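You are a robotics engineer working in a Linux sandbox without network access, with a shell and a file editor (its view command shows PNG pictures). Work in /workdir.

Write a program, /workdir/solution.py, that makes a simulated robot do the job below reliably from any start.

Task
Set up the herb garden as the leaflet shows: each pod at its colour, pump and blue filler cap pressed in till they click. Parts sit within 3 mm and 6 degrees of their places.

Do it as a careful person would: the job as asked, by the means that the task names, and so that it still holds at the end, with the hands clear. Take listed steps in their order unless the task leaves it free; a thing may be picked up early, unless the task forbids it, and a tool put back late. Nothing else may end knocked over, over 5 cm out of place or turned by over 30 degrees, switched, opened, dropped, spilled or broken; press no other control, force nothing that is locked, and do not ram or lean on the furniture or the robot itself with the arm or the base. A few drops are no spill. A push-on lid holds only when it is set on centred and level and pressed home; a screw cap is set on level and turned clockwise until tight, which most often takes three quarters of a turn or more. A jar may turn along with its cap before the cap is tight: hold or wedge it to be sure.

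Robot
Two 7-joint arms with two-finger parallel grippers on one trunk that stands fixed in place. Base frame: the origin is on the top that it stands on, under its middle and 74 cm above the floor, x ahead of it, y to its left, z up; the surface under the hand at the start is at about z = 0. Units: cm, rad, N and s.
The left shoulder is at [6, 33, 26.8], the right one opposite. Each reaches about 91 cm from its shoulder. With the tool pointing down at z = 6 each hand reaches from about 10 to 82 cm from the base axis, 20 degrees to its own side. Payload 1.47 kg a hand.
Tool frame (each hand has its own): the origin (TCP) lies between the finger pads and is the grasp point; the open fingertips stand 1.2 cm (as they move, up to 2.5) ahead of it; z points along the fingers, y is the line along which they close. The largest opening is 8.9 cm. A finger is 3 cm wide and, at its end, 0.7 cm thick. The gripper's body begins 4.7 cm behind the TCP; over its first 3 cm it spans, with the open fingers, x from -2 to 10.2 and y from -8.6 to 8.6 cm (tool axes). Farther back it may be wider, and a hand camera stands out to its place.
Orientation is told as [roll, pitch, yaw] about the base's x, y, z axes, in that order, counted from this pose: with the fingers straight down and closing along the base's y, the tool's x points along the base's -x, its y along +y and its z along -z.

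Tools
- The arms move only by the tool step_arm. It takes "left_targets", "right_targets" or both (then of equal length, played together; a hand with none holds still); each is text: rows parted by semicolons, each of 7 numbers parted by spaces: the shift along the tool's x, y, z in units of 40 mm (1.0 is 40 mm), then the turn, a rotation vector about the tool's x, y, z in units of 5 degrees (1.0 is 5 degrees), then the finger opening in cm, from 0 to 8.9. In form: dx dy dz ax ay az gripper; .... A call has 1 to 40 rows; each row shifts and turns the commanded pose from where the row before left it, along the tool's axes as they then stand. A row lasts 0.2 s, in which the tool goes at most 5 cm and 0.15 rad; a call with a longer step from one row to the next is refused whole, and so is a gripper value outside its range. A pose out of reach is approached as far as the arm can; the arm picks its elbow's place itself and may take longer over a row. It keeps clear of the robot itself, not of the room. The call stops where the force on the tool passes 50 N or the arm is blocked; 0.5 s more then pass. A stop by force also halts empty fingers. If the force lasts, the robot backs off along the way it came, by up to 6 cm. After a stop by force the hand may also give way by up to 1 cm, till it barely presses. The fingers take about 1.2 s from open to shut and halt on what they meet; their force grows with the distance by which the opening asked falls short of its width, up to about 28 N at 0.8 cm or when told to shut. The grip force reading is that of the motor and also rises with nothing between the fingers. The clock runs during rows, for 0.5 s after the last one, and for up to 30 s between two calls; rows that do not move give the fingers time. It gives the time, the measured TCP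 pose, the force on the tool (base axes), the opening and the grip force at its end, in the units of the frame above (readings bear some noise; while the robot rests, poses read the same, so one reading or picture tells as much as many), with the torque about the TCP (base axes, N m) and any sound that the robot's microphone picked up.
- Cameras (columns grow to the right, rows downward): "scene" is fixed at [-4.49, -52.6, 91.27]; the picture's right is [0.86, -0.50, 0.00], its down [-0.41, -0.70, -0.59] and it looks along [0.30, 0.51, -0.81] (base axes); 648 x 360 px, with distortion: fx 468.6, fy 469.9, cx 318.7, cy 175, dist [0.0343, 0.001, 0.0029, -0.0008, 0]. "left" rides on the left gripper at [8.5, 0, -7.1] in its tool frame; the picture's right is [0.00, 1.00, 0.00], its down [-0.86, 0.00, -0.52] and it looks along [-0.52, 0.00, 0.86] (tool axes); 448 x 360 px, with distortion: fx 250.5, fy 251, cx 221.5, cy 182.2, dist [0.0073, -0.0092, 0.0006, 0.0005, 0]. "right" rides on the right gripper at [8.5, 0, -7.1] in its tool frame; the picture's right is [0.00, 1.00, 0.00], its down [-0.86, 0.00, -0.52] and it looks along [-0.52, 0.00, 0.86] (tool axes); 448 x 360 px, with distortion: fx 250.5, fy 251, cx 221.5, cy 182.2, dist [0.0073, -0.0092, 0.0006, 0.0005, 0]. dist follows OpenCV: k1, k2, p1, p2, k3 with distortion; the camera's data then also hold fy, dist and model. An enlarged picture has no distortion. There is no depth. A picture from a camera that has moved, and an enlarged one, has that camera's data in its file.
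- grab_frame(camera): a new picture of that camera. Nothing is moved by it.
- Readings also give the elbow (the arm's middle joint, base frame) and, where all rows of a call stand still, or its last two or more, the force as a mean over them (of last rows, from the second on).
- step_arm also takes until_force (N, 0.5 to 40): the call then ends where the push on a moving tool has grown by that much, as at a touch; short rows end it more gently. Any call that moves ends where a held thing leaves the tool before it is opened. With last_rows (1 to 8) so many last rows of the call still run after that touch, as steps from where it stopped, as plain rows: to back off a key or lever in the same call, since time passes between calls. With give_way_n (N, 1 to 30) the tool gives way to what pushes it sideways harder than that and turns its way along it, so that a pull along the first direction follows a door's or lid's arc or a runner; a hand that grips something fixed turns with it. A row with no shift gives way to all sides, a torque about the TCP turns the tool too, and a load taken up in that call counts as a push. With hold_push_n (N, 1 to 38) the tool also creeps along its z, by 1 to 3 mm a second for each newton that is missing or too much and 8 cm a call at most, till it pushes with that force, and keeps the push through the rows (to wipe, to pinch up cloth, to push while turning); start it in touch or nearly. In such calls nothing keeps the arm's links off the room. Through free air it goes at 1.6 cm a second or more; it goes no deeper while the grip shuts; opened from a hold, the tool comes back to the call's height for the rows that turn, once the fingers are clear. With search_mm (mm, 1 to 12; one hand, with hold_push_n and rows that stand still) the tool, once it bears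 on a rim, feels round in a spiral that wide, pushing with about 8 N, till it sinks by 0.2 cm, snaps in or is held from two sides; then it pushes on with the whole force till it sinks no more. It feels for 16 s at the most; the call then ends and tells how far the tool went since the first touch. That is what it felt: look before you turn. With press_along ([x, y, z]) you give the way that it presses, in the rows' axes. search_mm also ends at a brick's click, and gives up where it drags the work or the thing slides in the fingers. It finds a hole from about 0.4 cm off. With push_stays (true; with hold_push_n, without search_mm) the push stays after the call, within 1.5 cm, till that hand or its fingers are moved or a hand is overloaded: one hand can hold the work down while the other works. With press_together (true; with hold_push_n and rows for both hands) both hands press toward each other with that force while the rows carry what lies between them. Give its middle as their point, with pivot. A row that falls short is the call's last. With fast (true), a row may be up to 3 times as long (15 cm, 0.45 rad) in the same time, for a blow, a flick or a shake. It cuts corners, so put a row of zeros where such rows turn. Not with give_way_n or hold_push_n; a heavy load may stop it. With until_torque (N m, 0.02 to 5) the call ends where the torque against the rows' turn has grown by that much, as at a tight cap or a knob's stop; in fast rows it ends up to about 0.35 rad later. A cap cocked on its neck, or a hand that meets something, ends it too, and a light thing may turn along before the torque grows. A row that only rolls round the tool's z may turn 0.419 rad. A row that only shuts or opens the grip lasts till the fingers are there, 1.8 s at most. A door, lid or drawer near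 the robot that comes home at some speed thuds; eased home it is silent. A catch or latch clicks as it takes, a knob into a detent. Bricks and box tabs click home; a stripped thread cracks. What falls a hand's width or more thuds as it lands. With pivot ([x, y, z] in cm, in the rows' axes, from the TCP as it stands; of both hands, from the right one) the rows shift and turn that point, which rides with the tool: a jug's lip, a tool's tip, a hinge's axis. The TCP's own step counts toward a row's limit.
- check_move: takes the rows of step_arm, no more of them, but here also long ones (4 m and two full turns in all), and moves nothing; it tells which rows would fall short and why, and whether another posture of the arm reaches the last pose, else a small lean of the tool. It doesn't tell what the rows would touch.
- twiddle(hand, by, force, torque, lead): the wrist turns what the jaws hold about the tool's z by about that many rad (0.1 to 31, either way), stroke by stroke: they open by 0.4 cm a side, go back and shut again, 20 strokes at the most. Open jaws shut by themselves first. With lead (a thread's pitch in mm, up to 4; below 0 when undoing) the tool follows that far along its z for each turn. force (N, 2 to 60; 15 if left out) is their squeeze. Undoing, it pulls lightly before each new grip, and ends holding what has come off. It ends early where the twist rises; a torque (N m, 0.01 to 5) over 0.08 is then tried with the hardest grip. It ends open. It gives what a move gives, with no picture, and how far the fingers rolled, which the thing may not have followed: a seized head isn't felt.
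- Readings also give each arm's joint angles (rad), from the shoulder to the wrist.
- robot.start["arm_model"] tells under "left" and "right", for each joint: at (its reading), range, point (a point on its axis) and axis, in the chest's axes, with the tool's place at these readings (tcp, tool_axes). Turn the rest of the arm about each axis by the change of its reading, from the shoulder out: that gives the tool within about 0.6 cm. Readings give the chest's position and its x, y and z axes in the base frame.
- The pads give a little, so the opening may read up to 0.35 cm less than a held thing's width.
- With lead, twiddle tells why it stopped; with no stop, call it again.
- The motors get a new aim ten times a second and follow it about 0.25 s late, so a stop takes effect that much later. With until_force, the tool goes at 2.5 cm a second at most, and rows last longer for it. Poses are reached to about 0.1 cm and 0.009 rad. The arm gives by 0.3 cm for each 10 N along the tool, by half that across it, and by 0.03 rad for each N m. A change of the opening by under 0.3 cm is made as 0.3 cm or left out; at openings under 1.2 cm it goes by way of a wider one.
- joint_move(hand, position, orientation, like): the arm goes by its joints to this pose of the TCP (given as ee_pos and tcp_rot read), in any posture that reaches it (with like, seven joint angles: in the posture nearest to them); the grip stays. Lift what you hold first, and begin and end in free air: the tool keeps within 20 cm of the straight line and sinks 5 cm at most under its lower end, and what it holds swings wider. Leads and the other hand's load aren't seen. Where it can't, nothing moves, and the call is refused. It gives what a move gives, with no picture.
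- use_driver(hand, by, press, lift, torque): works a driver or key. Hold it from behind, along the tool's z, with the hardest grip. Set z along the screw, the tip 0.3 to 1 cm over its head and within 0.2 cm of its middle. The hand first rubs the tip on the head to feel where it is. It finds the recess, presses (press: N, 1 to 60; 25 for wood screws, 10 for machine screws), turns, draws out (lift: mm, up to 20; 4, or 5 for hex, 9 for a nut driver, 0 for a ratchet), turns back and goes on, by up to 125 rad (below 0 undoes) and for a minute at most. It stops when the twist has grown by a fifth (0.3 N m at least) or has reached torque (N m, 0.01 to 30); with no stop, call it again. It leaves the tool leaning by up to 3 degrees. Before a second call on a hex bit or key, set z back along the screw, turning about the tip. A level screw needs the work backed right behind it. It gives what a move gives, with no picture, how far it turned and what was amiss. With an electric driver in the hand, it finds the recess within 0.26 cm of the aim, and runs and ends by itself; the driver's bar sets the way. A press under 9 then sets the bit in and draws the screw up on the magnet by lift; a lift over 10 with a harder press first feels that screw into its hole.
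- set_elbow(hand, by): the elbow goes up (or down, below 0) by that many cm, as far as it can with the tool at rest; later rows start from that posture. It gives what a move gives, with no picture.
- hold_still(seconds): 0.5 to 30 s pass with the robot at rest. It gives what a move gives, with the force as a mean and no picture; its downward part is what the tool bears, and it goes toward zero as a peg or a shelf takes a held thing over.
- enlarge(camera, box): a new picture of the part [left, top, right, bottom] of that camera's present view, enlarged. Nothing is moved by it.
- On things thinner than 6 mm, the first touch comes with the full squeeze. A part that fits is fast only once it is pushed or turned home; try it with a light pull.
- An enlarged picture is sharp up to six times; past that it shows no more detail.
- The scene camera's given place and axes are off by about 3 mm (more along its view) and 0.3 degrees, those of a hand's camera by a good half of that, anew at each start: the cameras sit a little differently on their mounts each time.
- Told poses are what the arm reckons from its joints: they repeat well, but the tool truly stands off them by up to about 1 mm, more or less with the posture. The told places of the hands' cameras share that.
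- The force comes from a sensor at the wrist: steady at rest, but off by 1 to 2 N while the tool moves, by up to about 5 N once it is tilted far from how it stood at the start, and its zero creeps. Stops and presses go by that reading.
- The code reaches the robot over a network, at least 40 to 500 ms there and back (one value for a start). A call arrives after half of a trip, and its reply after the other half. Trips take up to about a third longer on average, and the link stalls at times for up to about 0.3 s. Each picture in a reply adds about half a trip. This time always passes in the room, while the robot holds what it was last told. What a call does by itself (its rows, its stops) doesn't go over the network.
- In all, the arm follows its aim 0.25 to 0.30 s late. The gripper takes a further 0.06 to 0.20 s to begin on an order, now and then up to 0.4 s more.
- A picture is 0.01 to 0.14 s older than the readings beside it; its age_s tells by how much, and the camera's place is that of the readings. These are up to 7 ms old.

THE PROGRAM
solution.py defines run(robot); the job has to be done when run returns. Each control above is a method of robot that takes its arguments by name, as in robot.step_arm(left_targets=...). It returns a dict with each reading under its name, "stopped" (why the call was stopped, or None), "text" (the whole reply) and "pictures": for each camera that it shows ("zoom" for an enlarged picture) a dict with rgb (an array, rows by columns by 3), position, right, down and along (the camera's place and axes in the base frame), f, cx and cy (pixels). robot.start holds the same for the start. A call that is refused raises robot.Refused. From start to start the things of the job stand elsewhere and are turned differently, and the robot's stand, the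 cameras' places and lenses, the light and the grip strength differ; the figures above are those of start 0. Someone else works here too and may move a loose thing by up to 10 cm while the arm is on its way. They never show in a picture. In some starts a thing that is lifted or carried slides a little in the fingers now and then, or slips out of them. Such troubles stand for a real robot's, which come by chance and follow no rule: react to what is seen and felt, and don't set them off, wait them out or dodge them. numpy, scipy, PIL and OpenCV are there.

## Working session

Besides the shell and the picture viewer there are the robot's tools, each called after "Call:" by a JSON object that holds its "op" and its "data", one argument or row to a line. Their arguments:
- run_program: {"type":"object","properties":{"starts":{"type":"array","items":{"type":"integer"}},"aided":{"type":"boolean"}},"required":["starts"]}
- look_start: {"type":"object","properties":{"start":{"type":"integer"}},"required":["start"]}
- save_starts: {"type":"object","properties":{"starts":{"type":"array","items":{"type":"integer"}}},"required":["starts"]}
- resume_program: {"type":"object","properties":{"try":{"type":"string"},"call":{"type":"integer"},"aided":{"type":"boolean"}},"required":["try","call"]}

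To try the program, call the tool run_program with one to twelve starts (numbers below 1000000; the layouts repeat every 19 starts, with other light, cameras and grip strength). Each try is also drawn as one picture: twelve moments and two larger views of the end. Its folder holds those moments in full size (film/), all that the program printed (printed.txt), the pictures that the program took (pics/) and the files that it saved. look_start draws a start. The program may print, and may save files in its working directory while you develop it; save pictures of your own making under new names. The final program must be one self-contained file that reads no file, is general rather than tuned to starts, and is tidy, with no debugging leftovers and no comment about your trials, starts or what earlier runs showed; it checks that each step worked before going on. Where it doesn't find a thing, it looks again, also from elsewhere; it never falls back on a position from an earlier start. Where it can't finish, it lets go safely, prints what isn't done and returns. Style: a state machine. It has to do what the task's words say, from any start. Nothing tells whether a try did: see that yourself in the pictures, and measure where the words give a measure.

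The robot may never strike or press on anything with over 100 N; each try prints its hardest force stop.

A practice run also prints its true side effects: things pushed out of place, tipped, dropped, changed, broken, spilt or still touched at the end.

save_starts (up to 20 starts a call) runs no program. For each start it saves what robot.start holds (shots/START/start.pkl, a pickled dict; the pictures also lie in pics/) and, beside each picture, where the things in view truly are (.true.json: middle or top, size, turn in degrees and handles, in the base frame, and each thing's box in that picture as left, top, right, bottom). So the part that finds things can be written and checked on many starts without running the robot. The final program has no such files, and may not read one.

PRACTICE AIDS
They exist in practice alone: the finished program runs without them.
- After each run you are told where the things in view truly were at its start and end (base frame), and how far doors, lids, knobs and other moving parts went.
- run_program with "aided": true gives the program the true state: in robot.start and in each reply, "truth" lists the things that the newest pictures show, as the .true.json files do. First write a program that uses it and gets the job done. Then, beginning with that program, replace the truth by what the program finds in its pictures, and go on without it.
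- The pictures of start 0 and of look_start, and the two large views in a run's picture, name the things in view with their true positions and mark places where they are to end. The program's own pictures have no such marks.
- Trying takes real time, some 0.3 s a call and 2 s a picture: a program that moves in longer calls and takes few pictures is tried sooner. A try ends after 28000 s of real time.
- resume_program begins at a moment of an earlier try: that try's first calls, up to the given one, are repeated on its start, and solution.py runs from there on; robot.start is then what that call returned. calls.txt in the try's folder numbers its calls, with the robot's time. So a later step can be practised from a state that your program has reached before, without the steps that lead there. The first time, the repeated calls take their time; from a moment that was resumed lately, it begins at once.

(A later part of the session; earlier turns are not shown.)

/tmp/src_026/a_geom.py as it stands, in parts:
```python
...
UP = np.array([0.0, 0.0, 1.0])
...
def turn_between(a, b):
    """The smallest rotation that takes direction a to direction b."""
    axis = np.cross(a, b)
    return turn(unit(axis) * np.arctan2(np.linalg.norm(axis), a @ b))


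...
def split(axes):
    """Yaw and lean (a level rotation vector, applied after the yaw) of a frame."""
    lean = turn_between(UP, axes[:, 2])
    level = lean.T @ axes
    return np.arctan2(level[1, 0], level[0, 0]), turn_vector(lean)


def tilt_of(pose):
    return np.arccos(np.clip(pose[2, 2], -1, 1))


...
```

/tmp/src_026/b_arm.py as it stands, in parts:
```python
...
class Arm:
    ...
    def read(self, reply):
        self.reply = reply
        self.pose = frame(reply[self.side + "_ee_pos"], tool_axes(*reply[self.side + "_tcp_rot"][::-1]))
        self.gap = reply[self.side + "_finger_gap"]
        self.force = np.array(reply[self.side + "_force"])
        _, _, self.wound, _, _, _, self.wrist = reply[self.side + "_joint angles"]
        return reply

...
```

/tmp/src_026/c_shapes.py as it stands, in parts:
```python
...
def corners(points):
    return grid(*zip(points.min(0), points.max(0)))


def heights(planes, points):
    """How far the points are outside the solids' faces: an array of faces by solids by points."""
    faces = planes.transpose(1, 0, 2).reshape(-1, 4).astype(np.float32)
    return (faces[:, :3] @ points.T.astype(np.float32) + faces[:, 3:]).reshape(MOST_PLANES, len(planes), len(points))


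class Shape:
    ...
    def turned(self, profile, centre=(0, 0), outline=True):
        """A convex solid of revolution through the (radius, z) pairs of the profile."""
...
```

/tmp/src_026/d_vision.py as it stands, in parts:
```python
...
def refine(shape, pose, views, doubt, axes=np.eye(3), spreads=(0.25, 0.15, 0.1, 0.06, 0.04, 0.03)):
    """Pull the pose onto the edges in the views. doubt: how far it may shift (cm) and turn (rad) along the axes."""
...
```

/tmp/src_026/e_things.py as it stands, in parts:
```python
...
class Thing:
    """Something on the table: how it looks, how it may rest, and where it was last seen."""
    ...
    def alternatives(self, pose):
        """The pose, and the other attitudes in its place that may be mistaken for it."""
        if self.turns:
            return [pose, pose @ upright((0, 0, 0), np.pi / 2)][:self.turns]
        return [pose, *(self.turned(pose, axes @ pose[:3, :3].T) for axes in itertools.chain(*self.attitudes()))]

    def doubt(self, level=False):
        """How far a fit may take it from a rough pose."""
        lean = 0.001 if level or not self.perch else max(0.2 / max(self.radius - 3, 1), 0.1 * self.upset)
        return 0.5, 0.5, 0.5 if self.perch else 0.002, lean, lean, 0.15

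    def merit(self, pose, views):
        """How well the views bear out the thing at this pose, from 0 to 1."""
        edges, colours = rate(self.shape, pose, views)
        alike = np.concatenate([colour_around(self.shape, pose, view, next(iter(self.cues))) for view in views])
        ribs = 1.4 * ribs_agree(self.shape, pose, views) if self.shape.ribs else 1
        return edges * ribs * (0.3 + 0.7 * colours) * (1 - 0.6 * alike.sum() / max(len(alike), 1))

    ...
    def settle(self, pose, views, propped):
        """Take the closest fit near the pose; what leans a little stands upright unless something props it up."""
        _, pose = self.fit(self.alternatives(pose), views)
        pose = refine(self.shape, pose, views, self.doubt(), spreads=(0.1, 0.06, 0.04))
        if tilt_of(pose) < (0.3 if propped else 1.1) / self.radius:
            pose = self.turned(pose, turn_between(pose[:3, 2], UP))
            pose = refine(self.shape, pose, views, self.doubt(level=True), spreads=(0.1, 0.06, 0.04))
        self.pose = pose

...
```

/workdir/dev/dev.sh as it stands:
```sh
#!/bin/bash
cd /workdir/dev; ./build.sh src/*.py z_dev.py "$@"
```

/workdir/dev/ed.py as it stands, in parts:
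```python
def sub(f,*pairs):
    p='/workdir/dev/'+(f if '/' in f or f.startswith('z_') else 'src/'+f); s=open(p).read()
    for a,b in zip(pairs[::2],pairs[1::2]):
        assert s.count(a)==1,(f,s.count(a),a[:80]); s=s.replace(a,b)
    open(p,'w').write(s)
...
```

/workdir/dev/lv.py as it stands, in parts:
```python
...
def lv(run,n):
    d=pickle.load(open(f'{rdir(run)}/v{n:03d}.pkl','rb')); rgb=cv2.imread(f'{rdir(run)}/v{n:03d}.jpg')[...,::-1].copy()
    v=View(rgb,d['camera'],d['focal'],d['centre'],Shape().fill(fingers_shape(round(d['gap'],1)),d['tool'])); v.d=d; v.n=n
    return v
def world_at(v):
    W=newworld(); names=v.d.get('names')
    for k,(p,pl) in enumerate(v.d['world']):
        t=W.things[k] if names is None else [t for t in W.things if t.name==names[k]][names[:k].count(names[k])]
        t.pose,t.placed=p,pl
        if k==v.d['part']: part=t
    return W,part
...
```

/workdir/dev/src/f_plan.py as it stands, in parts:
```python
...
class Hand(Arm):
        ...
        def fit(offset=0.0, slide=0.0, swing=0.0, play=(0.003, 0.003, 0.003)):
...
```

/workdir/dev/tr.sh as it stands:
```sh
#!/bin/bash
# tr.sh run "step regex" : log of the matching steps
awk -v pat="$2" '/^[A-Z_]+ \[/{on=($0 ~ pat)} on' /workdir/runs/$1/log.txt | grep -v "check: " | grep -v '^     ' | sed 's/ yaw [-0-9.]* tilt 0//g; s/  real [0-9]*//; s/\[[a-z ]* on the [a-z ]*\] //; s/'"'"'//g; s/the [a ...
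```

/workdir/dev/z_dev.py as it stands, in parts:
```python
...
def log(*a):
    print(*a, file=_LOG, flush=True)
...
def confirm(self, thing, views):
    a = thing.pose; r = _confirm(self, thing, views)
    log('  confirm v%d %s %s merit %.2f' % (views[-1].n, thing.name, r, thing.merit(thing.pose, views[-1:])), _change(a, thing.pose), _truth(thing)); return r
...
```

```bash
cd /workdir/dev; cat > /tmp/s5.py <<'E'
exec(open('/workdir/dev/lv.py').read())
import re
stat={}
REC=[]
def settle(self, pose, views, propped):
    _, pose = self.fit(self.alternatives(pose), views)
    pose = refine(self.shape, pose, views, self.doubt(), spreads=(0.1, 0.06, 0.04))
    a=self.merit(pose,views); t=np.degrees(tilt_of(pose))
    if tilt_of(pose) < (0.3 if propped else 1.1) / self.radius:
        pose = self.turned(pose, turn_between(pose[:3, 2], UP))
        pose = refine(self.shape, pose, views, self.doubt(level=True), spreads=(0.1, 0.06, 0.04))
    REC[:]=[t,a,self.merit(pose,views)]
    self.pose = pose
Thing.settle=settle
for r in sorted(sum((glob.glob('/workdir/runs/'+g) for g in sys.argv[1].split()),[])):
    run=r.split('/')[-1]
    for n,ok in re.findall(r'confirm v(\d+) [a-z ]+ (True|False)',open(r+'/log.txt').read()):
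        n=int(n); V=[lv(run,n-1),lv(run,n)]; W,p=world_at(V[1]); p0=p.pose
        W.settle(p,p0,V[:1]); one=list(REC); p.pose=p0
        rr=W.confirm(p,V); k=p.name.split()[-1]
        if REC[2]<0.85*REC[1] or one[2]<0.85*one[1] or not rr: print(run,n,k,ok,rr,'one',np.array(one),'two',np.array(REC),flush=True)
        stat.setdefault(k,[]).append([one[2]/one[1],REC[2]/max(REC[1],1e-6)])
for k,a in stat.items(): print(k,len(a),np.median(a,0),np.min(a,0))
E
export OMP_NUM_THREADS=1; (python /tmp/s5.py "026* 027*" > /tmp/o1 2>&1 &) ; timeout 560 python /tmp/s5.py "028* 029*"; sleep 10; cat /tmp/o1
```

```text
028_start108 58 dome False False one [11.04  0.65  0.65] two [10.8   0.24  0.24]
028_start109 9 pump False False one [2.58 0.87 0.86] two [3.92 0.25 0.22]
028_start109 91 post True True one [1.99 0.52 0.39] two [1.18 0.46 0.4 ]
029_start112 96 post True True one [2.06 0.46 0.33] two [0.21 0.43 0.43]
029_start113 35 pod False False one [4.19 0.32 0.31] two [13.26  0.28  0.2 ]
029_start113 63 cone False False one [11.24  0.81  0.39] two [15.33  0.77  0.22]
029_start113 66 cone False False one [10.94  0.8   0.45] two [16.26  0.73  0.26]
029_start113 69 cone True True one [11.57  0.8   0.47] two [15.03  0.71  0.41]
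029_start114 85 post True True one [2.45 0.51 0.4 ] two [3.76 0.48 0.42]
pump 15 [0.99 1.  ] [0.97 0.9 ]
deck 8 [1. 1.] [0.99 0.99]
pod 35 [1. 1.] [0.99 0.73]
cone 35 [1.   0.99] [0.48 0.29]
dome 44 [1. 1.] [0.87 0.93]
cap 8 [1.01 0.99] [0.94 0.94]
post 8 [0.87 0.99] [0.73 0.86]
hood 8 [1.   0.99] [0.99 0.98]
026_start100 97 post True True one [1.69 0.53 0.41] two [0.76 0.44 0.39]
026_start101 95 post True True one [2.31 0.66 0.54] two [0.42 0.59 0.59]
026_start102 92 post True True one [2.42 0.54 0.38] two [0.94 0.47 0.43]
026_start103 9 pump False False one [2.08 0.65 0.65] two [8.13 0.22 0.19]
026_start103 93 post True True one [1.84 0.6  0.48] two [0.52 0.52 0.51]
027_start104 92 post True True one [2.23 0.57 0.44] two [0.27 0.41 0.41]
027_start105 91 post True True one [2.62 0.51 0.41] two [3.83 0.51 0.51]
027_start106 13 pump False False one [86.95  0.52  0.52] two [90.41  0.21  0.21]
pump 20 [1. 1.] [0.98 0.84]
deck 9 [1. 1.] [0.99 0.99]
pod 32 [1. 1.] [0.99 0.98]
cone 32 [1.   0.99] [0.96 0.9 ]
dome 40 [1. 1.] [0.88 0.9 ]
cap 10 [1. 1.] [0.98 0.96]
post 8 [0.8  0.99] [0.7  0.88]
hood 8 [1.   0.99] [0.99 0.96]
```

```bash
cd /workdir/dev; python - <<'E'
exec(open('ed.py').read())
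sub('src/e_things.py' if False else 'e_things.py' if False else 'src/e_things.py','''        """Take the closest fit near the pose; what leans a little stands upright unless something props it up."""''','''        """Take the closest fit near the pose; what leans a little stands upright, unless it is propped up or plainly leans."""''',
'''            pose = self.turned(pose, turn_between(pose[:3, 2], UP))
            pose = refine(self.shape, pose, views, self.doubt(level=True), spreads=(0.1, 0.06, 0.04))
        self.pose = pose''','''            level = self.turned(pose, turn_between(pose[:3, 2], UP))
            level = refine(self.shape, level, views, self.doubt(level=True), spreads=(0.1, 0.06, 0.04))
            pose = level if self.merit(level, views) > 0.6 * self.merit(pose, views) else pose
        self.pose = pose''')
E
cat ed.py; grep -n "plainly" -A8 src/e_things.py; cat src/c_shapes.py
```

```text
def sub(f,*pairs):
    p='/workdir/dev/'+(f if '/' in f or f.startswith('z_') else 'src/'+f); s=open(p).read()
    for a,b in zip(pairs[::2],pairs[1::2]):
        assert s.count(a)==1,(f,s.count(a),a[:80]); s=s.replace(a,b)
    open(p,'w').write(s)
def between(f,a,b,new):
    p='/workdir/dev/src/'+f; s=open(p).read(); i=s.index(a); j=s.index(b,i) if b else len(s)
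    open(p,'w').write(s[:i]+new+s[j:])
87:        """Take the closest fit near the pose; what leans a little stands upright, unless it is propped up or plainly leans."""
88-        _, pose = self.fit(self.alternatives(pose), views)
89-        pose = refine(self.shape, pose, views, self.doubt(), spreads=(0.1, 0.06, 0.04))
90-        if tilt_of(pose) < (0.3 if propped else 1.1) / self.radius:
91-            level = self.turned(pose, turn_between(pose[:3, 2], UP))
92-            level = refine(self.shape, level, views, self.doubt(level=True), spreads=(0.1, 0.06, 0.04))
93-            pose = level if self.merit(level, views) > 0.6 * self.merit(pose, views) else pose
94-        self.pose = pose
95-


# ---------------------------------------------------------------- shapes of the things

MOST_PLANES = 14


def span(half, middle=0.0):
    return middle - half, middle + half


def grid(xs, ys, zs):
    return np.stack(np.meshgrid(xs, ys, zs, indexing="ij"), 3).reshape(-1, 3).astype(float)


def spaced(a, b, step):
    count = max(int(np.linalg.norm(np.subtract(b, a)) / step), 2)
    return np.linspace(a, b, 2 * count + 1)[1::2]


def circle(radius, z, count, centre=(0, 0)):
    angles = np.arange(count) * 2 * np.pi / count
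    return np.stack([centre[0] + radius * np.cos(angles), centre[1] + radius * np.sin(angles), np.full(count, z)], 1)


def corners(points):
    return grid(*zip(points.min(0), points.max(0)))


def heights(planes, points):
    """How far the points are outside the solids' faces: an array of faces by solids by points."""
    faces = planes.transpose(1, 0, 2).reshape(-1, 4).astype(np.float32)
    return (faces[:, :3] @ points.T.astype(np.float32) + faces[:, 3:]).reshape(MOST_PLANES, len(planes), len(points))


class Shape:
    """A thing as convex solids, with the edges, the colours and the ribs that a camera sees on it."""

    def __init__(self, step=0.3, clear=False):
        self.step, self.clear = step, clear
        self.planes = np.zeros((0, MOST_PLANES, 4))
        self.skin = np.zeros((0, 3))
        self.hulls = []
        self.points, self.tangents, self.faces = np.zeros((3, 0, 3))
        self.patches, self.ribs = {}, None

    def solid(self, planes, skin, hull):
        padding = np.tile(planes[-1], (MOST_PLANES - len(planes), 1))
        self.planes = np.concatenate([self.planes, [np.vstack([planes, padding])]])
        self.skin = np.vstack([self.skin, skin])
        if hull is not None:
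            self.hulls.append(hull)
        return self

    def box(self, xs, ys, zs, bevel=0.0, outline=True):
        low, high = np.array([xs, ys, zs], float).T
        planes = np.vstack([np.c_[np.eye(3), -high], np.c_[-np.eye(3), low]])
        counts = np.ceil((high - low) / (2.5 * self.step)).astype(int) + 1
        points = grid(*map(np.linspace, low, high, counts))
        skin = points[(np.isclose(points, low) | np.isclose(points, high)).any(1)]
        signs = np.array(list(itertools.product((-1, 1), repeat=3)))
        ball = unit(np.array([p for p in itertools.product((0, 1), repeat=3) if any(p)], float))
        hull = (low + high) / 2 + signs[:, None] * ((high - low) / 2 - bevel + bevel * ball)
        return self.solid(planes, skin, hull.reshape(-1, 3) if outline else None)

    def turned(self, profile, centre=(0, 0), outline=True):
        """A convex solid of revolution through the (radius, z) pairs of the profile."""
        radii, heights = np.array(profile, float).T
        slope = (radii[-1] - radii[0]) / (heights[-1] - heights[0]) if len(profile) == 2 else 0.0
        foot = radii[0] if len(profile) == 2 else radii.max()
        sides = circle(1, -slope, MOST_PLANES - 2)
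        offsets = slope * heights[0] - 0.97 * foot - sides[:, :2] @ centre
        planes = np.vstack([np.c_[sides, offsets], [0, 0, 1, -heights[-1]], [0, 0, -1, heights[0]]])
        skin = [circle(np.interp(z, heights, radii), z, 16, centre) for z in np.linspace(heights[0], heights[-1], 4)]
        hull = np.vstack([circle(r, z, 36, centre) for r, z in profile])
        return self.solid(planes, np.vstack(skin), hull if outline else None)

    def edge(self, points, tangents, face=0.0):
        """face: the normal of the flat face on which the edge is drawn, if it is."""
        self.points = np.vstack([self.points, points])
        self.faces = np.vstack([self.faces, np.broadcast_to(face, np.shape(points))])
        self.tangents = np.vstack([self.tangents, unit(np.broadcast_to(tangents, np.shape(points)))])
        return self

    def line(self, a, b, step=None, face=0.0):
        return self.edge(spaced(a, b, step or self.step), np.subtract(b, a), face)

    def rectangle(self, xs, ys, z, step=None):
        corners = [(xs[0], ys[0], z), (xs[1], ys[0], z), (xs[1], ys[1], z), (xs[0], ys[1], z)]
        for a, b in zip(corners, corners[1:] + corners[:1]):
            self.line(a, b, step)
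        return self

    def ring(self, radius, z, centre=(0, 0), step=None):
        count = max(int(2 * np.pi * radius / (step or self.step)), 8)
        return self.edge(circle(radius, z, count, centre), np.cross(UP, circle(1, 0, count)), UP)

    def patch(self, colour, points):
        self.patches[colour] = np.vstack([self.patches.get(colour, np.zeros((0, 3))), points])
        return self

    def fill(self, other, pose=np.eye(4)):
        """Take in the solids of another shape."""
        self.planes = np.concatenate([self.planes, other.planes @ inverse(pose)])
        return self

    def add(self, other, pose=np.eye(4)):
        self.fill(other, pose)
        self.skin = np.vstack([self.skin, carry(pose, other.skin)])
        self.hulls += [carry(pose, hull) for hull in other.hulls]
        self.edge(carry(pose, other.points), other.tangents @ pose[:3, :3].T)
        for colour, points in other.patches.items():
            self.patch(colour, carry(pose, points))
        return self

    def near(self, points, reach):
        """The solids that may come within reach of what the points enclose."""
        return self.planes[heights(self.planes, points).min(2).max(0) < reach]

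    def distances(self, points, reach):
        """How near the points come to each solid that is within reach; below 0 inside it."""
        gaps = heights(self.near(corners(points), reach), points).max(0).min(1)
        return gaps[gaps < reach]

    def hides(self, points, eye, margin):
        """Which points the solids, grown by the margin, hide from the eye."""
        if self.clear or not len(self.planes) or not len(points):
            return np.zeros(len(points), bool)
        if len(points) > 2000:
            return np.concatenate([self.hides(half, eye, margin) for half in np.array_split(points, 2)])
        planes = self.near(np.vstack([corners(points), eye]), margin) if len(self.planes) > 8 else self.planes
        start = heights(planes, points) - margin
        slope = heights(planes, eye[None]) - margin - start
        crossing = -start / np.where(slope == 0, 1e-9, slope)
        enters = np.where(slope < 0, crossing, 0).max(0, initial=0)
        leaves = np.where(slope >= 0, crossing, 1).min(0, initial=1)
        return (enters < leaves).any(0)


BOARD_TOP = 0.8
TANK_TOP = 7.2
SEAT = (0.0, 1.8, 0.7)
PUMP_TOP = 4.05
SOCKET_Y = 6.2
TENON = 2.4
POST_LENGTH = 14.4
DECK_TOP = 0.4
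HOLES = {"green": (-8.7, -1.6), "purple": (-2.9, -1.6), "yellow": (2.9, -1.6), "red": (8.7, -1.6)}
FILLER = (8.7, 2.7)
HANDLE_Y = 2.4
BASKET = 2.7
FLANGE_TOP = 3.66
PLUG = 0.58
CAP_TOP = 1.92
LAMP_Y = -7.76
HOOD_TOP = 2.9
POST_HOLDER = (8.1, -2.5, BOARD_TOP)
HOOD_TO_BOARD = (0, 2.8, 0)
DECK_TO_BOARD = (0, -8.0, 0)
POD_HOLDERS = (-10.5, -4.9, 0.7, 6.3)
POD_ROW = 7.5
LEAFLET_LEAN = frame([0, 0, 0.6], turn(UP * -np.pi / 2) @ turn([np.radians(60), 0, 0]))


def tank_shape():
    """Origin under the middle of the trough; the post's socket is toward +y."""
    shape = Shape(0.8)
    for side in (-1, 1):
        shape.box(span(12), span(0.2, side * 4.8), (0, TANK_TOP), outline=False)
        shape.box(span(0.2, side * 11.8), span(5), (0, TANK_TOP), outline=False)
        shape.box(span(2.47), span(0.2, SEAT[1] + side * 1.67), (0, 1.4), outline=False)
        shape.box(span(0.2, side * 2.27), span(1.87, SEAT[1]), (0, 1.4), outline=False)
    shape.box(span(12), span(5), (0, 0.6), outline=False)
    shape.box(span(1.7), span(1.2, SOCKET_Y), (0, TANK_TOP), outline=False)
    shape.hulls.append(Shape().box(span(12), span(5), (0, TANK_TOP), bevel=0.1).hulls[0])
    shape.rectangle(span(12), span(5), TANK_TOP).rectangle(span(11.62), span(4.62), TANK_TOP)
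    shape.rectangle(span(1.7), span(1.2, SOCKET_Y), TANK_TOP, 0.3)
    shape.rectangle(span(1.14), span(0.64, SOCKET_Y), TANK_TOP, 0.2)
    for z in (0.6, 1.4):
        shape.rectangle(span(2.47), span(1.87, SEAT[1]), z, 0.4).rectangle(span(2.07), span(1.47, SEAT[1]), z, 0.4)
    shape.patch("white", grid(np.linspace(-11, 11, 8), (-4.8, 4.8), TANK_TOP))
    return shape.patch("white", grid((-1.4, -0.5, 0.5, 1.4), (5.3, 7.1), TANK_TOP))


def pump_shape():
    shape = Shape().box(span(2), span(1.4), (0, PUMP_TOP), outline=False)
    shape.rectangle(span(2), span(1.4), 0).rectangle(span(2), span(1.4), PUMP_TOP)
    shape.turned([(0.28, PUMP_TOP), (0.28, 5.2)]).ring(0.5, 4.25, step=0.2)
    for x, y, _ in grid((-2, 2), (-1.4, 1.4), 0):
        shape.line((x, y, 0), (x, y, PUMP_TOP))
    for x, y, _ in grid(np.add.outer(np.linspace(-1.2, 1.2, 7), (-0.08, 0.08)).ravel(), (-1.4, 1.4), 0):
        shape.line((x, y, 1.2), (x, y, 3.0), 0.9, (0, 1, 0))
    shape.patch("grey", grid((-1.6, 0, 1.6), (-1.41, 1.41), (0.5, 3.6)))
    shape.patch("grey", grid((-2.01, 2.01), (-0.8, 0.8), (0.8, 2.2, 3.6)))
    shape.patch("grey", grid((-1.5, 1.5), (-0.8, 0.8), (-0.01, PUMP_TOP + 0.01)))
    return shape.patch("blue", np.vstack([circle(0.29, 4.5, 6), circle(0.29, 4.9, 6), circle(0.4, 4.26, 6)]))


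def deck_shape():
    """Origin on the underside of the plate, where it meets the tank's rim."""
    shape = Shape(0.6).box(span(12), span(5), (0, DECK_TOP))
    shape.box(span(11.5), span(4.5), (-0.7, 0), outline=False)
    shape.box(span(2.8), span(0.6, HANDLE_Y), (DECK_TOP, 2.8), outline=False)
    shape.ring(1.0, DECK_TOP, FILLER, 0.3)
    for colour, (x, y) in HOLES.items():
        shape.ring(2.08, DECK_TOP, (x, y), 0.4).ring(1.63, DECK_TOP, (x, y), 0.4)
        shape.rectangle(span(2.3, x), (-4.92, -3.76), DECK_TOP)
        shape.patch(colour, circle(1.83, DECK_TOP, 10, (x, y)))
    return shape.patch("grey", grid((-11, -8, -5, 5, 6.5, 11), (1.5, 4.2), DECK_TOP))


def pod_shape(colour):
    shape = Shape().turned([(1.06, 0), (1.55, BASKET)]).turned([(2, BASKET), (2, FLANGE_TOP)]).ring(2, FLANGE_TOP)
    shape.turned([(1.46, FLANGE_TOP), (1.46, 4.3)]).ring(1.46, 4.3).ring(1.23, 4.3)
    return shape.patch(colour, np.vstack([circle(1.8, 3.71, 12), circle(1.38, 4.31, 8), circle(2.0, 3.2, 12)]))


def cone_shape():
    shape = Shape().turned([(0.81, 0), (1.2, 4.4)]).ring(0.3, 4.4).ring(1.18, 4.4)
    return shape.patch("peat", np.vstack([circle(0.75, 4.41, 8), circle(1.14, 3.5, 8), circle(1.0, 2.0, 8), circle(0.88, 0.6, 8)]))


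def dome_shape():
    shape = Shape(clear=True).turned([(1.97, 0), (1.97, 1.9), (1.75, 2.5), (1.19, 2.9), (0.3, 3.0)])
    shape.ring(1.74, 0, step=0.5).ring(1.88, 2.19, step=0.5)
    return shape.patch("glass", np.vstack([circle(1.2, 2.7, 10), circle(0.6, 2.2, 6), circle(1.2, 1.2, 10)]))


def cap_shape():
    shape = Shape(0.2).turned([(0.76, 0), (0.92, 0.2), (0.92, PLUG)]).turned([(1.41, PLUG), (1.41, 1.8), (1.35, CAP_TOP)])
    shape.ring(1.36, CAP_TOP, step=0.4)
    shape.ribs = Shape(0.3).fill(shape)
    for way in circle(1, 0, 40):
        shape.ribs.line(1.41 * way + 0.75 * UP, 1.41 * way + 1.7 * UP).line(0.4 * way + CAP_TOP * UP, 1.2 * way + CAP_TOP * UP)
    return shape.patch("blue", np.vstack([circle(0.8, 1.93, 8), circle(1.42, 1.3, 12), circle(0.6, -0.01, 6)]))


def post_shape():
    shape = Shape(0.25).box(span(1.4), span(0.9), (2.47, POST_LENGTH - 2.47), bevel=0.2)
    for x, y, _ in grid((-1.36, 1.36), (-0.86, 0.86), 0):
        shape.line((x, y, 2.6), (x, y, POST_LENGTH - 2.6), 0.4)
    for end, inward in ((0, 1), (POST_LENGTH, -1)):
        tip, chamfer, shoulder = end + inward * np.array([0, 0.385, 2.52])
        shape.box(span(1.06), span(0.49), sorted((tip, chamfer)), outline=False).rectangle(span(1.06), span(0.49), tip)
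        shape.box(span(1.11), span(0.55), sorted((chamfer, shoulder))).rectangle(span(1.11), span(0.55), chamfer)
        shape.rectangle(span(1.35), span(0.85), shoulder)
    shape.patch("grey", grid((-0.6, 0.6), (-0.56, 0.56), (1.2, POST_LENGTH - 1.2)))
    return shape.patch("grey", grid((-0.6, 0, 0.6), 0, POST_LENGTH + 0.01))


def hood_shape():
    """Origin under the middle of its socket; the lamp lies toward -y."""
    shape = Shape(0.5).box(span(10), span(2.08, LAMP_Y), (0, 1.5), bevel=0.35)
    shape.box(span(1.3), (LAMP_Y + 1.9, -1.1), (0, 1.48), bevel=0.15).box(span(1.64), span(1.14), (0, HOOD_TOP), bevel=0.1)
    for x in np.multiply.outer((-1, 1), np.add.outer(3.5 + 0.7 * np.arange(8), (-0.1, 0.1))).ravel():
        shape.line((x, LAMP_Y - 1.2, 1.5), (x, LAMP_Y + 1.2, 1.5), 1.2)
    shape.rectangle(span(1.59), span(1.09), HOOD_TOP, 0.4)
    shape.patch("white", grid((-9.3, -2, 0, 2, 9.3), (LAMP_Y - 1, LAMP_Y + 1), 1.51))
    return shape.patch("white", np.vstack([grid(0, (-5, -3), 1.49), grid((-1, 1), 0, 2.91)]))


def pod_board_shape():
    """The board with the holders for the pods, the cones and the cap."""
    shape = Shape(1.0).box(span(13.45), span(11.45), (0, BOARD_TOP))
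    holders = [((x, y), radius, top) for x in POD_HOLDERS for y, radius, top in ((POD_ROW, 1.95, 3.6), (0, 1.35, 2.4))]
    for centre, radius, top in holders + [((11, -3.8), 1.35, 1.5)]:
        shape.turned([(radius, BOARD_TOP), (radius, top)], centre, outline=False).ring(radius - 0.4, top, centre, 0.5)
    return shape.patch("board", grid(np.linspace(-12.6, 12.6, 7), (-10.6, -3.5, 3.5, 10.6), BOARD_TOP))


def lamp_board_shape():
    """The board with the rests for the deck and the hood, and the holder for the post."""
    shape = Shape(1.0).box(span(13.45), span(13.45), (0, BOARD_TOP))
    shape.box(span(1.7, POST_HOLDER[0]), span(1.2, POST_HOLDER[1]), (BOARD_TOP, 3.2))
    for x in (-5.8, 5.8):
        shape.box(span(0.4, x), (4.5, 11.5), (BOARD_TOP, 1.7), outline=False)
        shape.box(span(0.4, x * 1.17), (-13, -8.2), (BOARD_TOP, 1.5), outline=False)
    return shape.patch("board", grid((-12.6, 12.6), np.linspace(-12.6, 12.6, 7), BOARD_TOP))


def leaflet_shape():
    """Origin under the middle of its lower edge; it leans back toward +x."""
    sheet = Shape(1.5).box(span(21), (0, 29.7), (-0.5, 0), outline=False).rectangle(span(21), (0, 29.7), 0)
    for y in (9.5, 18.3):
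        sheet.line((-20, y, 0), (20, y, 0))
    for x, low, high in ((-20.1, 1, 27), (-10.05, 1, 27), (0, 9.5, 27), (5.05, 1, 9.5), (10.05, 9.5, 27), (20.1, 1, 27)):
        sheet.line((x, low, 0), (x, high, 0), 1.0)
    sheet.patch("white", np.vstack([grid(np.linspace(-20.5, 20.5, 12), (0.4, 9), 0), grid((-20.5, 20.5), (3, 6, 12, 15), 0)]))
    return Shape(1.5).add(sheet, LEAFLET_LEAN).box((8, 16), span(21), (0, 13), outline=False)


def stand_shape(bases):
    """The robot's own feet: those of its arms and that of the camera mast between them."""
    shape = Shape(1.0).box((-15, 7), span(5.5), (0, 24), outline=False)
    for base in bases:
        shape.turned([(6.6, 0), (6.6, 1.5)], base[:2], outline=False).turned([(4.8, 0), (4.8, 30)], base[:2], outline=False)
    return shape


def finger_outline(gap, pivot):
    """The edges of the open fingers that the hand's camera sees against the table."""
    shape = Shape(0.1)
    shape.skin = pivot[None]
    for line in (((1.066, -0.009, 1.075), (-0.934, -0.009, 1.075)), ((-1.335, -0.007, 0.62), (-1.335, -0.007, -2.38)),
                 ((1.538, 0.3, 1.144), (1.538, 0.6, 1.144)), ((1.534, 0.8, 0.91), (1.534, 0.8, 0.21)),
                 ((1.635, 0.81, -0.98), (1.635, 0.81, -2.28))):
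        for side in (-1, 1):
            ends = np.add(line, [0, gap / 2, 0]) * [1, side, 1]
            shape.line(*ends, min(0.1, np.linalg.norm(ends[1] - ends[0]) / 8))
    return shape


def finger_tip(gap):
    """How far the fingertips stand ahead of the TCP; the linkage draws them back as it opens."""
    return np.interp(gap, (0, 2, 4, 6, 7.5, 8.9), (2.5, 2.55, 2.45, 2.15, 1.75, 1.2))


@functools.cache
def fingers_shape(gap):
    shape, tip = Shape(0.2), finger_tip(gap)
    for side in (-1, 1):
        for half_width, inner, outer, low, high in ((1.5, 0, 0.7, 3.7, 0), (1.5, 0.7, 1.4, 5, 1.1),
                                                    (1.3, 0, 2.2, 6, 4), (0.8, 0, 4.6, 8.5, 5.5)):
            ys = sorted((side * (gap / 2 + inner), side * (gap / 2 + outer)))
            shape.box(span(half_width), ys, (tip - low, tip - high), outline=False)
    return shape


@functools.cache
def hand_skin(gap):
    """Points on the fingers, the gripper's body, its camera and the wrist, in the tool's frame."""
    body = Shape(0.45).box(span(2.7), span(5.6), (-9, -4.4)).box(span(5.3), span(5.6), (-15.5, -8.7))
    body.box((7.2, 11), span(1.8), (-10, -6)).box((3, 8), span(1), (-13, -8.6)).turned([(5.8, -30), (5.8, -15.5)])
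    return np.vstack([fingers_shape(gap).skin, body.skin])
```

```bash
cd /workdir/dev; python - <<'E'
exec(open('ed.py').read())
sub('c_shapes.py','''        radii, heights = np.array(profile, float).T
        slope = (radii[-1] - radii[0]) / (heights[-1] - heights[0]) if''','''        radii, levels = np.array(profile, float).T
        slope = (radii[-1] - radii[0]) / (levels[-1] - levels[0]) if''',
'slope * heights[0] -','slope * levels[0] -',
'[0, 0, 1, -heights[-1]], [0, 0, -1, heights[0]]','[0, 0, 1, -levels[-1]], [0, 0, -1, levels[0]]',
'np.interp(z, heights, radii), z, 16, centre) for z in np.linspace(heights[0], heights[-1], 4)','np.interp(z, levels, radii), z, 16, centre) for z in np.linspace(levels[0], levels[-1], 4)',
'''        corners = [(xs[0], ys[0], z), (xs[1], ys[0], z), (xs[1], ys[1], z), (xs[0], ys[1], z)]
        for a, b in zip(corners, corners[1:] + corners[:1]):''','''        loop = [(xs[0], ys[0], z), (xs[1], ys[0], z), (xs[1], ys[1], z), (xs[0], ys[1], z)]
        for a, b in zip(loop, loop[1:] + loop[:1]):''')
E
./dev.sh; python -m pyflakes ../solution.py 2>&1 | head
```

```text
2008 ../solution.py
python3.13: No module named pyflakes
```

Call:
{"op": "run_program", "data": {
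  "starts": [116,117,118,119]
}}

```text
start 116: the program ran to its end; ended at 1639 s after 801 calls; force stops 0; side effects: none; picture: runs/030_start116/film.png
truly, at the start (base frame, cm): herb garden tank middle [27.5, 6.2, 3.6], turned -172.0 degrees; garden deck middle [46.9, 34.6, 2.7], turned -20.0 degrees; green basil pod middle [35.9, -16.7, 3.1], turned -93.0 degrees; seeded peat cone middle [28.4, -16.2, 3.1], turned -93.0 degrees; sprouting dome middle [18.6, -15.2, 2.3], turned -113.0 degrees; purple thyme pod middle [35.6, -22.2, 3.1], turned -93.0 degrees; seeded peat cone middle [30.7, -20.5, 3.1], turned 18.0 degrees; sprouting dome middle [34.9, -40.2, 2.3], turned -81.0 degrees; yellow chives pod middle [35.3, -27.8, 3.1], turned -93.0 degrees; seeded peat cone middle [25.5, -28.2, 3.1], turned -36.0 degrees; sprouting dome middle [14.7, -39.8, 1.9], turned -41.0 degrees; red chilli pod middle [35.0, -33.4, 3.1], turned -93.0 degrees; seeded peat cone middle [27.5, -33.0, 3.1], turned -93.0 degrees; sprouting dome middle [20.5, -26.5, 2.3], turned -20.0 degrees; lamp post middle [30.2, 23.5, 8.0], turned -96.0 degrees; grow lamp hood middle [26.6, 32.0, 3.0], turned -96.0 degrees
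truly, at the end (base frame, cm): herb garden tank middle [20.4, 7.4, 3.6], turned -180.0 degrees; garden deck middle [20.4, 8.6, 8.2], turned -179.0 degrees; green basil pod middle [29.2, 10.3, 7.0], turned -100.0 degrees; seeded peat cone middle [17.6, 10.2, 7.6], turned -86.0 degrees; sprouting dome middle [17.5, 10.2, 10.0], turned -120.0 degrees; purple thyme pod middle [23.4, 10.3, 7.0], turned -162.0 degrees; seeded peat cone middle [11.8, 10.1, 7.6], turned 45.0 degrees; sprouting dome middle [23.4, 10.3, 10.0], turned -102.0 degrees; yellow chives pod middle [17.6, 10.2, 7.0], turned -77.0 degrees; seeded peat cone middle [29.3, 10.3, 7.6], turned -33.0 degrees; sprouting dome middle [29.2, 10.2, 10.0], turned -47.0 degrees; red chilli pod middle [11.8, 10.1, 7.0], turned -108.0 degrees; seeded peat cone middle [23.4, 10.2, 7.6], turned -94.0 degrees; sprouting dome middle [11.8, 10.0, 10.0], turned -35.0 degrees; lamp post middle [30.1, 19.5, 8.0], turned -93.0 degrees; grow lamp hood middle [25.4, 24.2, 2.8], turned -88.0 degrees
deck on the tank: the left hand did not get through (stopped in row 10 (left hand): the force on the tool changed by as much as was asked; the commanded pose now lies on the row's line, as far along as the tool got)
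deck on the tank: the left hand did not get through (stopped in row 7 (left hand): the force on the tool changed by as much as was asked; the commanded pose now lies on the row's line, as far along as the tool got)
deck on the tank: the garden is not where it was
deck on the tank: something is in the way where it was to be set down
deck on the tank: something is in the way where it was to be set down
deck on the tank: something is in the way where it was to be set down
dome on the green pod: the right hand did not get through (stopped in row 33 (right hand): the arm was blocked (arm near the robot's body); the commanded pose is now the measured one)
cap on the deck: the cap slipped out of the fingers
cap on the deck: the cap slipped out of the fingers
cap on the deck: the cap slipped out of the fingers
cap on the deck: the cap slipped out of the fingers
Not done: cap on the deck; post on the tank; hood on the post

start 117: the program ran to its end; ended at 929 s after 524 calls; force stops 0; side effects: none; picture: runs/030_start117/film.png
truly, at the start (base frame, cm): herb garden tank middle [32.9, 4.0, 3.6], turned -150.0 degrees; garden deck middle [47.9, 39.6, 2.6], turned 3.0 degrees; green basil pod middle [40.8, -14.7, 3.1], turned -88.0 degrees; seeded peat cone middle [33.3, -14.9, 3.1], turned -88.0 degrees; sprouting dome middle [20.5, -13.0, 1.9], turned -52.0 degrees; purple thyme pod middle [40.9, -20.3, 3.1], turned -88.0 degrees; seeded peat cone middle [30.7, -20.4, 3.1], turned 113.0 degrees; sprouting dome middle [27.2, -14.1, 2.3], turned -17.0 degrees; yellow chives pod middle [41.1, -25.9, 3.1], turned -88.0 degrees; seeded peat cone middle [33.6, -26.1, 3.1], turned -88.0 degrees; sprouting dome middle [27.6, -31.5, 2.3], turned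 -111.0 degrees; red chilli pod middle [41.2, -31.5, 3.1], turned -88.0 degrees; seeded peat cone middle [33.7, -31.7, 3.1], turned -88.0 degrees; sprouting dome middle [35.9, -40.2, 2.0], turned 114.0 degrees; lamp post middle [32.5, 26.1, 8.0], turned -86.0 degrees; grow lamp hood middle [27.4, 33.8, 3.0], turned -86.0 degrees
truly, at the end (base frame, cm): herb garden tank middle [32.9, 4.0, 3.6], turned -150.0 degrees; garden deck middle [32.3, 5.1, 8.2], turned -150.0 degrees; green basil pod middle [39.0, 10.8, 7.0], turned -89.0 degrees; seeded peat cone middle [24.0, 2.1, 7.6], turned -88.0 degrees; sprouting dome middle [29.0, 4.9, 10.0], turned -64.0 degrees; purple thyme pod middle [33.9, 7.9, 7.0], turned -89.0 degrees; seeded peat cone middle [39.0, 10.9, 7.6], turned 109.0 degrees; sprouting dome middle [34.0, 8.0, 10.0], turned 21.0 degrees; yellow chives pod middle [29.0, 4.9, 7.0], turned -44.0 degrees; seeded peat cone middle [33.9, 8.0, 7.6], turned -86.0 degrees; sprouting dome middle [24.0, 2.1, 10.0], turned -111.0 degrees; red chilli pod middle [24.0, 2.1, 7.0], turned -97.0 degrees; seeded peat cone middle [29.0, 5.0, 7.6], turned -78.0 degrees; sprouting dome middle [39.0, 10.9, 10.0], turned 87.0 degrees; lamp post middle [35.4, -0.1, 12.0], turned -150.0 degrees; grow lamp hood middle [33.0, 3.9, 18.0], turned -150.0 degrees
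deck on the tank: the left hand did not get through (stopped in row 9 (left hand): the force on the tool changed by as much as was asked; the commanded pose now lies on the row's line, as far along as the tool got)
The herb garden is set up.

start 118: the program ran to its end; ended at 1017 s after 565 calls; force stops 0; side effects: none; picture: runs/030_start118/film.png
truly, at the start (base frame, cm): herb garden tank middle [34.6, 1.6, 3.6], turned -91.0 degrees; garden deck middle [38.0, 31.3, 2.8], turned -91.0 degrees; green basil pod middle [37.5, -16.3, 3.1], turned -88.0 degrees; seeded peat cone middle [31.1, -19.2, 3.1], turned 30.0 degrees; sprouting dome middle [17.6, -14.1, 1.9], turned 176.0 degrees; purple thyme pod middle [37.6, -21.9, 3.1], turned -88.0 degrees; seeded peat cone middle [28.4, -23.8, 3.1], turned -170.0 degrees; sprouting dome middle [17.3, -24.7, 1.9], turned 75.0 degrees; yellow chives pod middle [37.8, -27.5, 3.1], turned -88.0 degrees; seeded peat cone middle [30.3, -27.8, 3.1], turned -88.0 degrees; sprouting dome middle [31.8, -38.6, 2.3], turned 176.0 degrees; red chilli pod middle [38.0, -33.1, 3.1], turned -88.0 degrees; seeded peat cone middle [30.5, -33.3, 3.1], turned -88.0 degrees; sprouting dome middle [19.6, -40.7, 2.0], turned 29.0 degrees; lamp post middle [27.4, 23.5, 8.0], turned -91.0 degrees; grow lamp hood middle [22.9, 31.6, 3.0], turned -91.0 degrees
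truly, at the end (base frame, cm): herb garden tank middle [34.7, 1.6, 3.6], turned -91.0 degrees; garden deck middle [33.4, 1.6, 8.2], turned -91.0 degrees; green basil pod middle [32.0, 10.4, 7.0], turned -89.0 degrees; seeded peat cone middle [31.7, -7.1, 7.6], turned 27.0 degrees; sprouting dome middle [31.8, -1.2, 10.0], turned 76.0 degrees; purple thyme pod middle [31.9, 4.5, 7.0], turned -87.0 degrees; sprouting dome middle [31.8, -7.1, 10.0], turned -3.0 degrees; yellow chives pod middle [31.8, -1.3, 7.0], turned -103.0 degrees; sprouting dome middle [31.9, 10.4, 10.0], turned 164.0 degrees; red chilli pod middle [31.8, -7.1, 7.0], turned -87.0 degrees; sprouting dome middle [32.0, 4.5, 10.0], turned 5.0 degrees; lamp post middle [39.5, 1.5, 12.0], turned -91.0 degrees; grow lamp hood middle [34.9, 1.6, 18.0], turned -91.0 degrees; blue filler cap middle [36.0, -7.1, 8.1], turned -147.0 degrees; garden lamp board middle [30.0, 31.4, 1.4], turned -91.0 degrees; small red t-shirt middle [8.5, 73.6, 3.9], its own corners (two of the hem, then the upper outer ends) [[3.9, 72.9, 0.7], [8.1, 72.4, 0.5], [13.4, 66.6, 0.5], [6.2, 83.7, 0.5]], the middle of its top edge [13.8, 75.2, 1.1], 20% lying open
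pump on the tank: the fingers missed the pump
pump on the tank: it is not where it was
The herb garden is set up.

start 119: the program ran to its end; ended at 758 s after 456 calls; force stops 0; side effects: none; picture: runs/030_start119/film.png
truly, at the start (base frame, cm): herb garden tank middle [39.2, -3.3, 3.6], turned -97.0 degrees; garden deck middle [44.3, 26.1, 2.8], turned -93.0 degrees; green basil pod middle [39.4, -22.2, 3.1], turned -93.0 degrees; seeded peat cone middle [34.8, -21.3, 3.1], turned -175.0 degrees; sprouting dome middle [24.3, -16.7, 1.9], turned 162.0 degrees; purple thyme pod middle [39.0, -27.8, 3.1], turned -93.0 degrees; seeded peat cone middle [32.9, -29.9, 3.1], turned 156.0 degrees; sprouting dome middle [24.1, -26.9, 2.3], turned -93.0 degrees; yellow chives pod middle [38.7, -33.4, 3.1], turned -93.0 degrees; seeded peat cone middle [33.2, -34.3, 3.1], turned 177.0 degrees; sprouting dome middle [24.0, -37.2, 2.3], turned -171.0 degrees; red chilli pod middle [38.4, -38.9, 3.1], turned -93.0 degrees; seeded peat cone middle [30.9, -38.5, 3.1], turned -93.0 degrees; sprouting dome middle [42.3, -46.3, 1.9], turned 96.0 degrees; lamp post middle [33.3, 18.8, 8.0], turned -93.0 degrees; grow lamp hood middle [29.2, 27.0, 3.0], turned -93.0 degrees
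truly, at the end (base frame, cm): herb garden tank middle [39.2, -3.3, 3.6], turned -97.0 degrees; garden deck middle [38.1, -3.2, 8.2], turned -97.0 degrees; green basil pod middle [37.6, 5.7, 7.0], turned -87.0 degrees; seeded peat cone middle [36.2, -5.8, 7.6], turned -175.0 degrees; sprouting dome middle [36.9, -0.2, 10.0], turned -149.0 degrees; purple thyme pod middle [36.9, -0.1, 7.0], turned -83.0 degrees; seeded peat cone middle [35.5, -11.6, 7.6], turned 162.0 degrees; sprouting dome middle [36.1, -5.8, 10.0], turned -85.0 degrees; yellow chives pod middle [36.1, -5.9, 7.0], turned -116.0 degrees; seeded peat cone middle [36.9, 0.0, 7.6], turned 174.0 degrees; sprouting dome middle [35.6, -11.6, 10.0], turned -174.0 degrees; red chilli pod middle [35.5, -11.6, 7.0], turned -97.0 degrees; seeded peat cone middle [37.5, 5.7, 7.6], turned -102.0 degrees; sprouting dome middle [37.6, 5.7, 10.0], turned 97.0 degrees; lamp post middle [44.0, -3.8, 12.0], turned -97.0 degrees; grow lamp hood middle [39.4, -3.3, 18.0], turned -97.0 degrees
The herb garden is set up.
```

```bash
cd /workdir/dev; ./tr.sh 030_start116 "deck on" | head -90
```

```text
INSPECT left call 101
 search v18 deck 1.00
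 part [46.98 34.59 1.6 ] y-19.7 t4.2 
APPROACH left call 104
 confirm v19 deck True merit 0.76 [-0.02 0.02 0.06] [ 0. -0.3 -0. ] 
 part [46.96 34.61 1.65] y-19.8 t3.9 
 grip to_seat True pitch 0 lean 4 twist -0.42 open 2.8 [0. 0. 1.73] w 1.2 cost 0.0
PICK left call 107
 gap 1.21 F before [0.2 0. 0.1] after [ 0.2 0. -1.3]
AIM left call 113
 follow v20 tank True merit 0.49 [-0.15 0. 0. ] [0. 0. 0.]
 in hand v21 True merit 0.63 [-0.16 0.03 -0.11] [-0.9 -5.3 0.5]
 tank [20.21 10.24 -0. ] y-171.9 t0.1 | part 
ALIGN left call 119
 #120 t239 {until_force: 5.0} [20.44 9.27 13.68] F[ 0. -0.3 -1.5] gap 1.21 STOP | touch {}
 !! TROUBLE Trouble the left hand did not get through (stopped in row 10 (left hand): the force on the tool changed by as much as was asked; the commanded pose now lies o
RECOVER left call 120
AIM left call 121
 follow v22 tank True merit 0.49 [ 0.05 -0.34 0. ] [ 0. 0. -1.5]
 in hand v23 True merit 0.16 [-0.06 -0.04 0.19] [ 0.4 -2.4 -0.3]
 tank [20.26 9.9 -0. ] y-173.5 t0.1 | part 
ALIGN left call 127
 #128 t248 {until_force: 5.0} [20.72 8.46 14.97] F[ 0.1 -0.3 -1.1] gap 1.21 STOP | touch {}
 !! TROUBLE Trouble the left hand did not get through (stopped in row 7 (left hand): the force on the tool changed by as much as was asked; the commanded pose now lies on
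RECOVER left call 128
AIM left call 129
 follow v24 tank False merit 0.05 [0. 0. 0.] [0. 0. 0.]
 !! TROUBLE GardenMoved the garden is not where it was
RECOVER left call 132
 search v25 tank 0.77
 follow v25 tank True merit 0.66 [ 0. -0.01 0. ] [-0. 0. 0.]
AIM left call 142
 tank [20.45 8.64 -0. ] y-179.7 t0.1 | part 
SET_ASIDE left call 143
 in hand v26 True merit 0.23 [-0.14 -0.05 -0.16] [-0.3 -4.9 0.7]
 #147 t285 {until_force: 5.0} [24.52 -8.34 7.42] F[ 0.2 0. -1.2] gap 1.21 STOP | touch {}
 !! TROUBLE Trouble something is in the way where it was to be set down
RECOVER left call 147
AIM left call 148
 tank [20.45 8.64 -0. ] y-179.7 t0.1 | part 
SET_ASIDE left call 149
 in hand v27 True merit 0.29 [-0.03 -0.03 0.04] [-0.4 -1.9 -0.7]
 #153 t292 {until_force: 5.0} [24.58 -8.18 7.09] F[ 0. -0.2 -1.2] gap 1.21 STOP | touch {}
 !! TROUBLE Trouble something is in the way where it was to be set down
RECOVER left call 153
AIM left call 154
 tank [20.45 8.64 -0. ] y-179.7 t0.1 | part 
SET_ASIDE left call 155
 in hand v28 True merit 0.30 [ 0.01 -0.01 -0.02] [ 0. -0.8 -0. ]
 #159 t300 {until_force: 5.0} [24.59 -8.17 6.76] F[ 0.1 0. -1.5] gap 1.21 STOP | touch {}
 !! TROUBLE Trouble something is in the way where it was to be set down
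RECOVER left call 159
AIM left call 160
 tank [20.45 8.64 -0. ] y-179.7 t0.1 | part 
SET_ASIDE left call 161
 in hand v29 True merit 0.83 [-0.36 0.1 0.43] [ -0.1 -10. 0.4]
 #165 t308 {until_force: 5.0} [25.11 -8.33 4.63] F[ 0.2 -0.1 -0.1] gap 1.21 STOP | touch {}
 let go: errors [15.09 -6.38 0.01] F [ 0.2 -0.1 -0.1]
INSPECT right call 169
 search v30 deck 1.09
 cpu 22
 part [24.25 -5.84 0.71] y-179.4 t0.0 
APPROACH right call 172
 confirm v31 deck True merit 0.74 [ 0.02 -0.04 -0.14] [-0. 0. 0.] 
 part [24.27 -5.88 0.57] y-179.4 t0.0 
 grip to_seat True pitch 0 lean 0 twist -0.92 open 2.8 [0. 0. 1.73] w 1.2 cost 0.0
PICK right call 175
 gap 1.21 F before [-0.1 0.5 -0.2] after [ 0. 0.1 -1.7]
AIM right call 181
 #183 t368 {} [19.08 15.31 17.29] F[0. 0.5 0.2] gap 1.21 | {the left upper arm leant on something, up to 14 N: }
 follow v32 tank True merit 0.53 [0.15 0.04 0. ] [-0. -0. -0.]
 in hand v33 True merit 0.39 [ 0.11 -0.02 -0.01] [-2.9 6.7 -0.1]
 tank [20.6 8.68 -0. ] y-179.7 t0.1 | part 
ALIGN right call 187
 in hand v34 True merit 0.87 [ 0.12 -0.02 0.06] [ 2.5 4.6 -0.1]
 adjust v34 tank rate 0.88 [ 0.04 -0.03 0. ] [-0. 0. 0.1] 
 tank [20.64 8.65 -0. ] y-179.7 t0.1 | part 
INSERT right call 191
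 #195 t380 {until_force: 5.0} [21.05 6.2 11.23] F[ 0.3 0.4 -1.4] gap 1.21 STOP | touch {}
 #199 t385 {until_force: 5.0} [20.89 6.19 10.72] F[ 0.4 -0.1 0.2] gap 1.21 STOP | touch {}
 let go: errors [0. 0.01 0. ] F [ 0.4 -0.1 0.2]
CHECK right call 201
 adjust v35 tank rate 0.89 [ 0.27 -0.01 0. ] [-0. -0. 0.] 
 seated v35 merit 0.85 
 seats? [ 0.13 -0.06 0. ]
```

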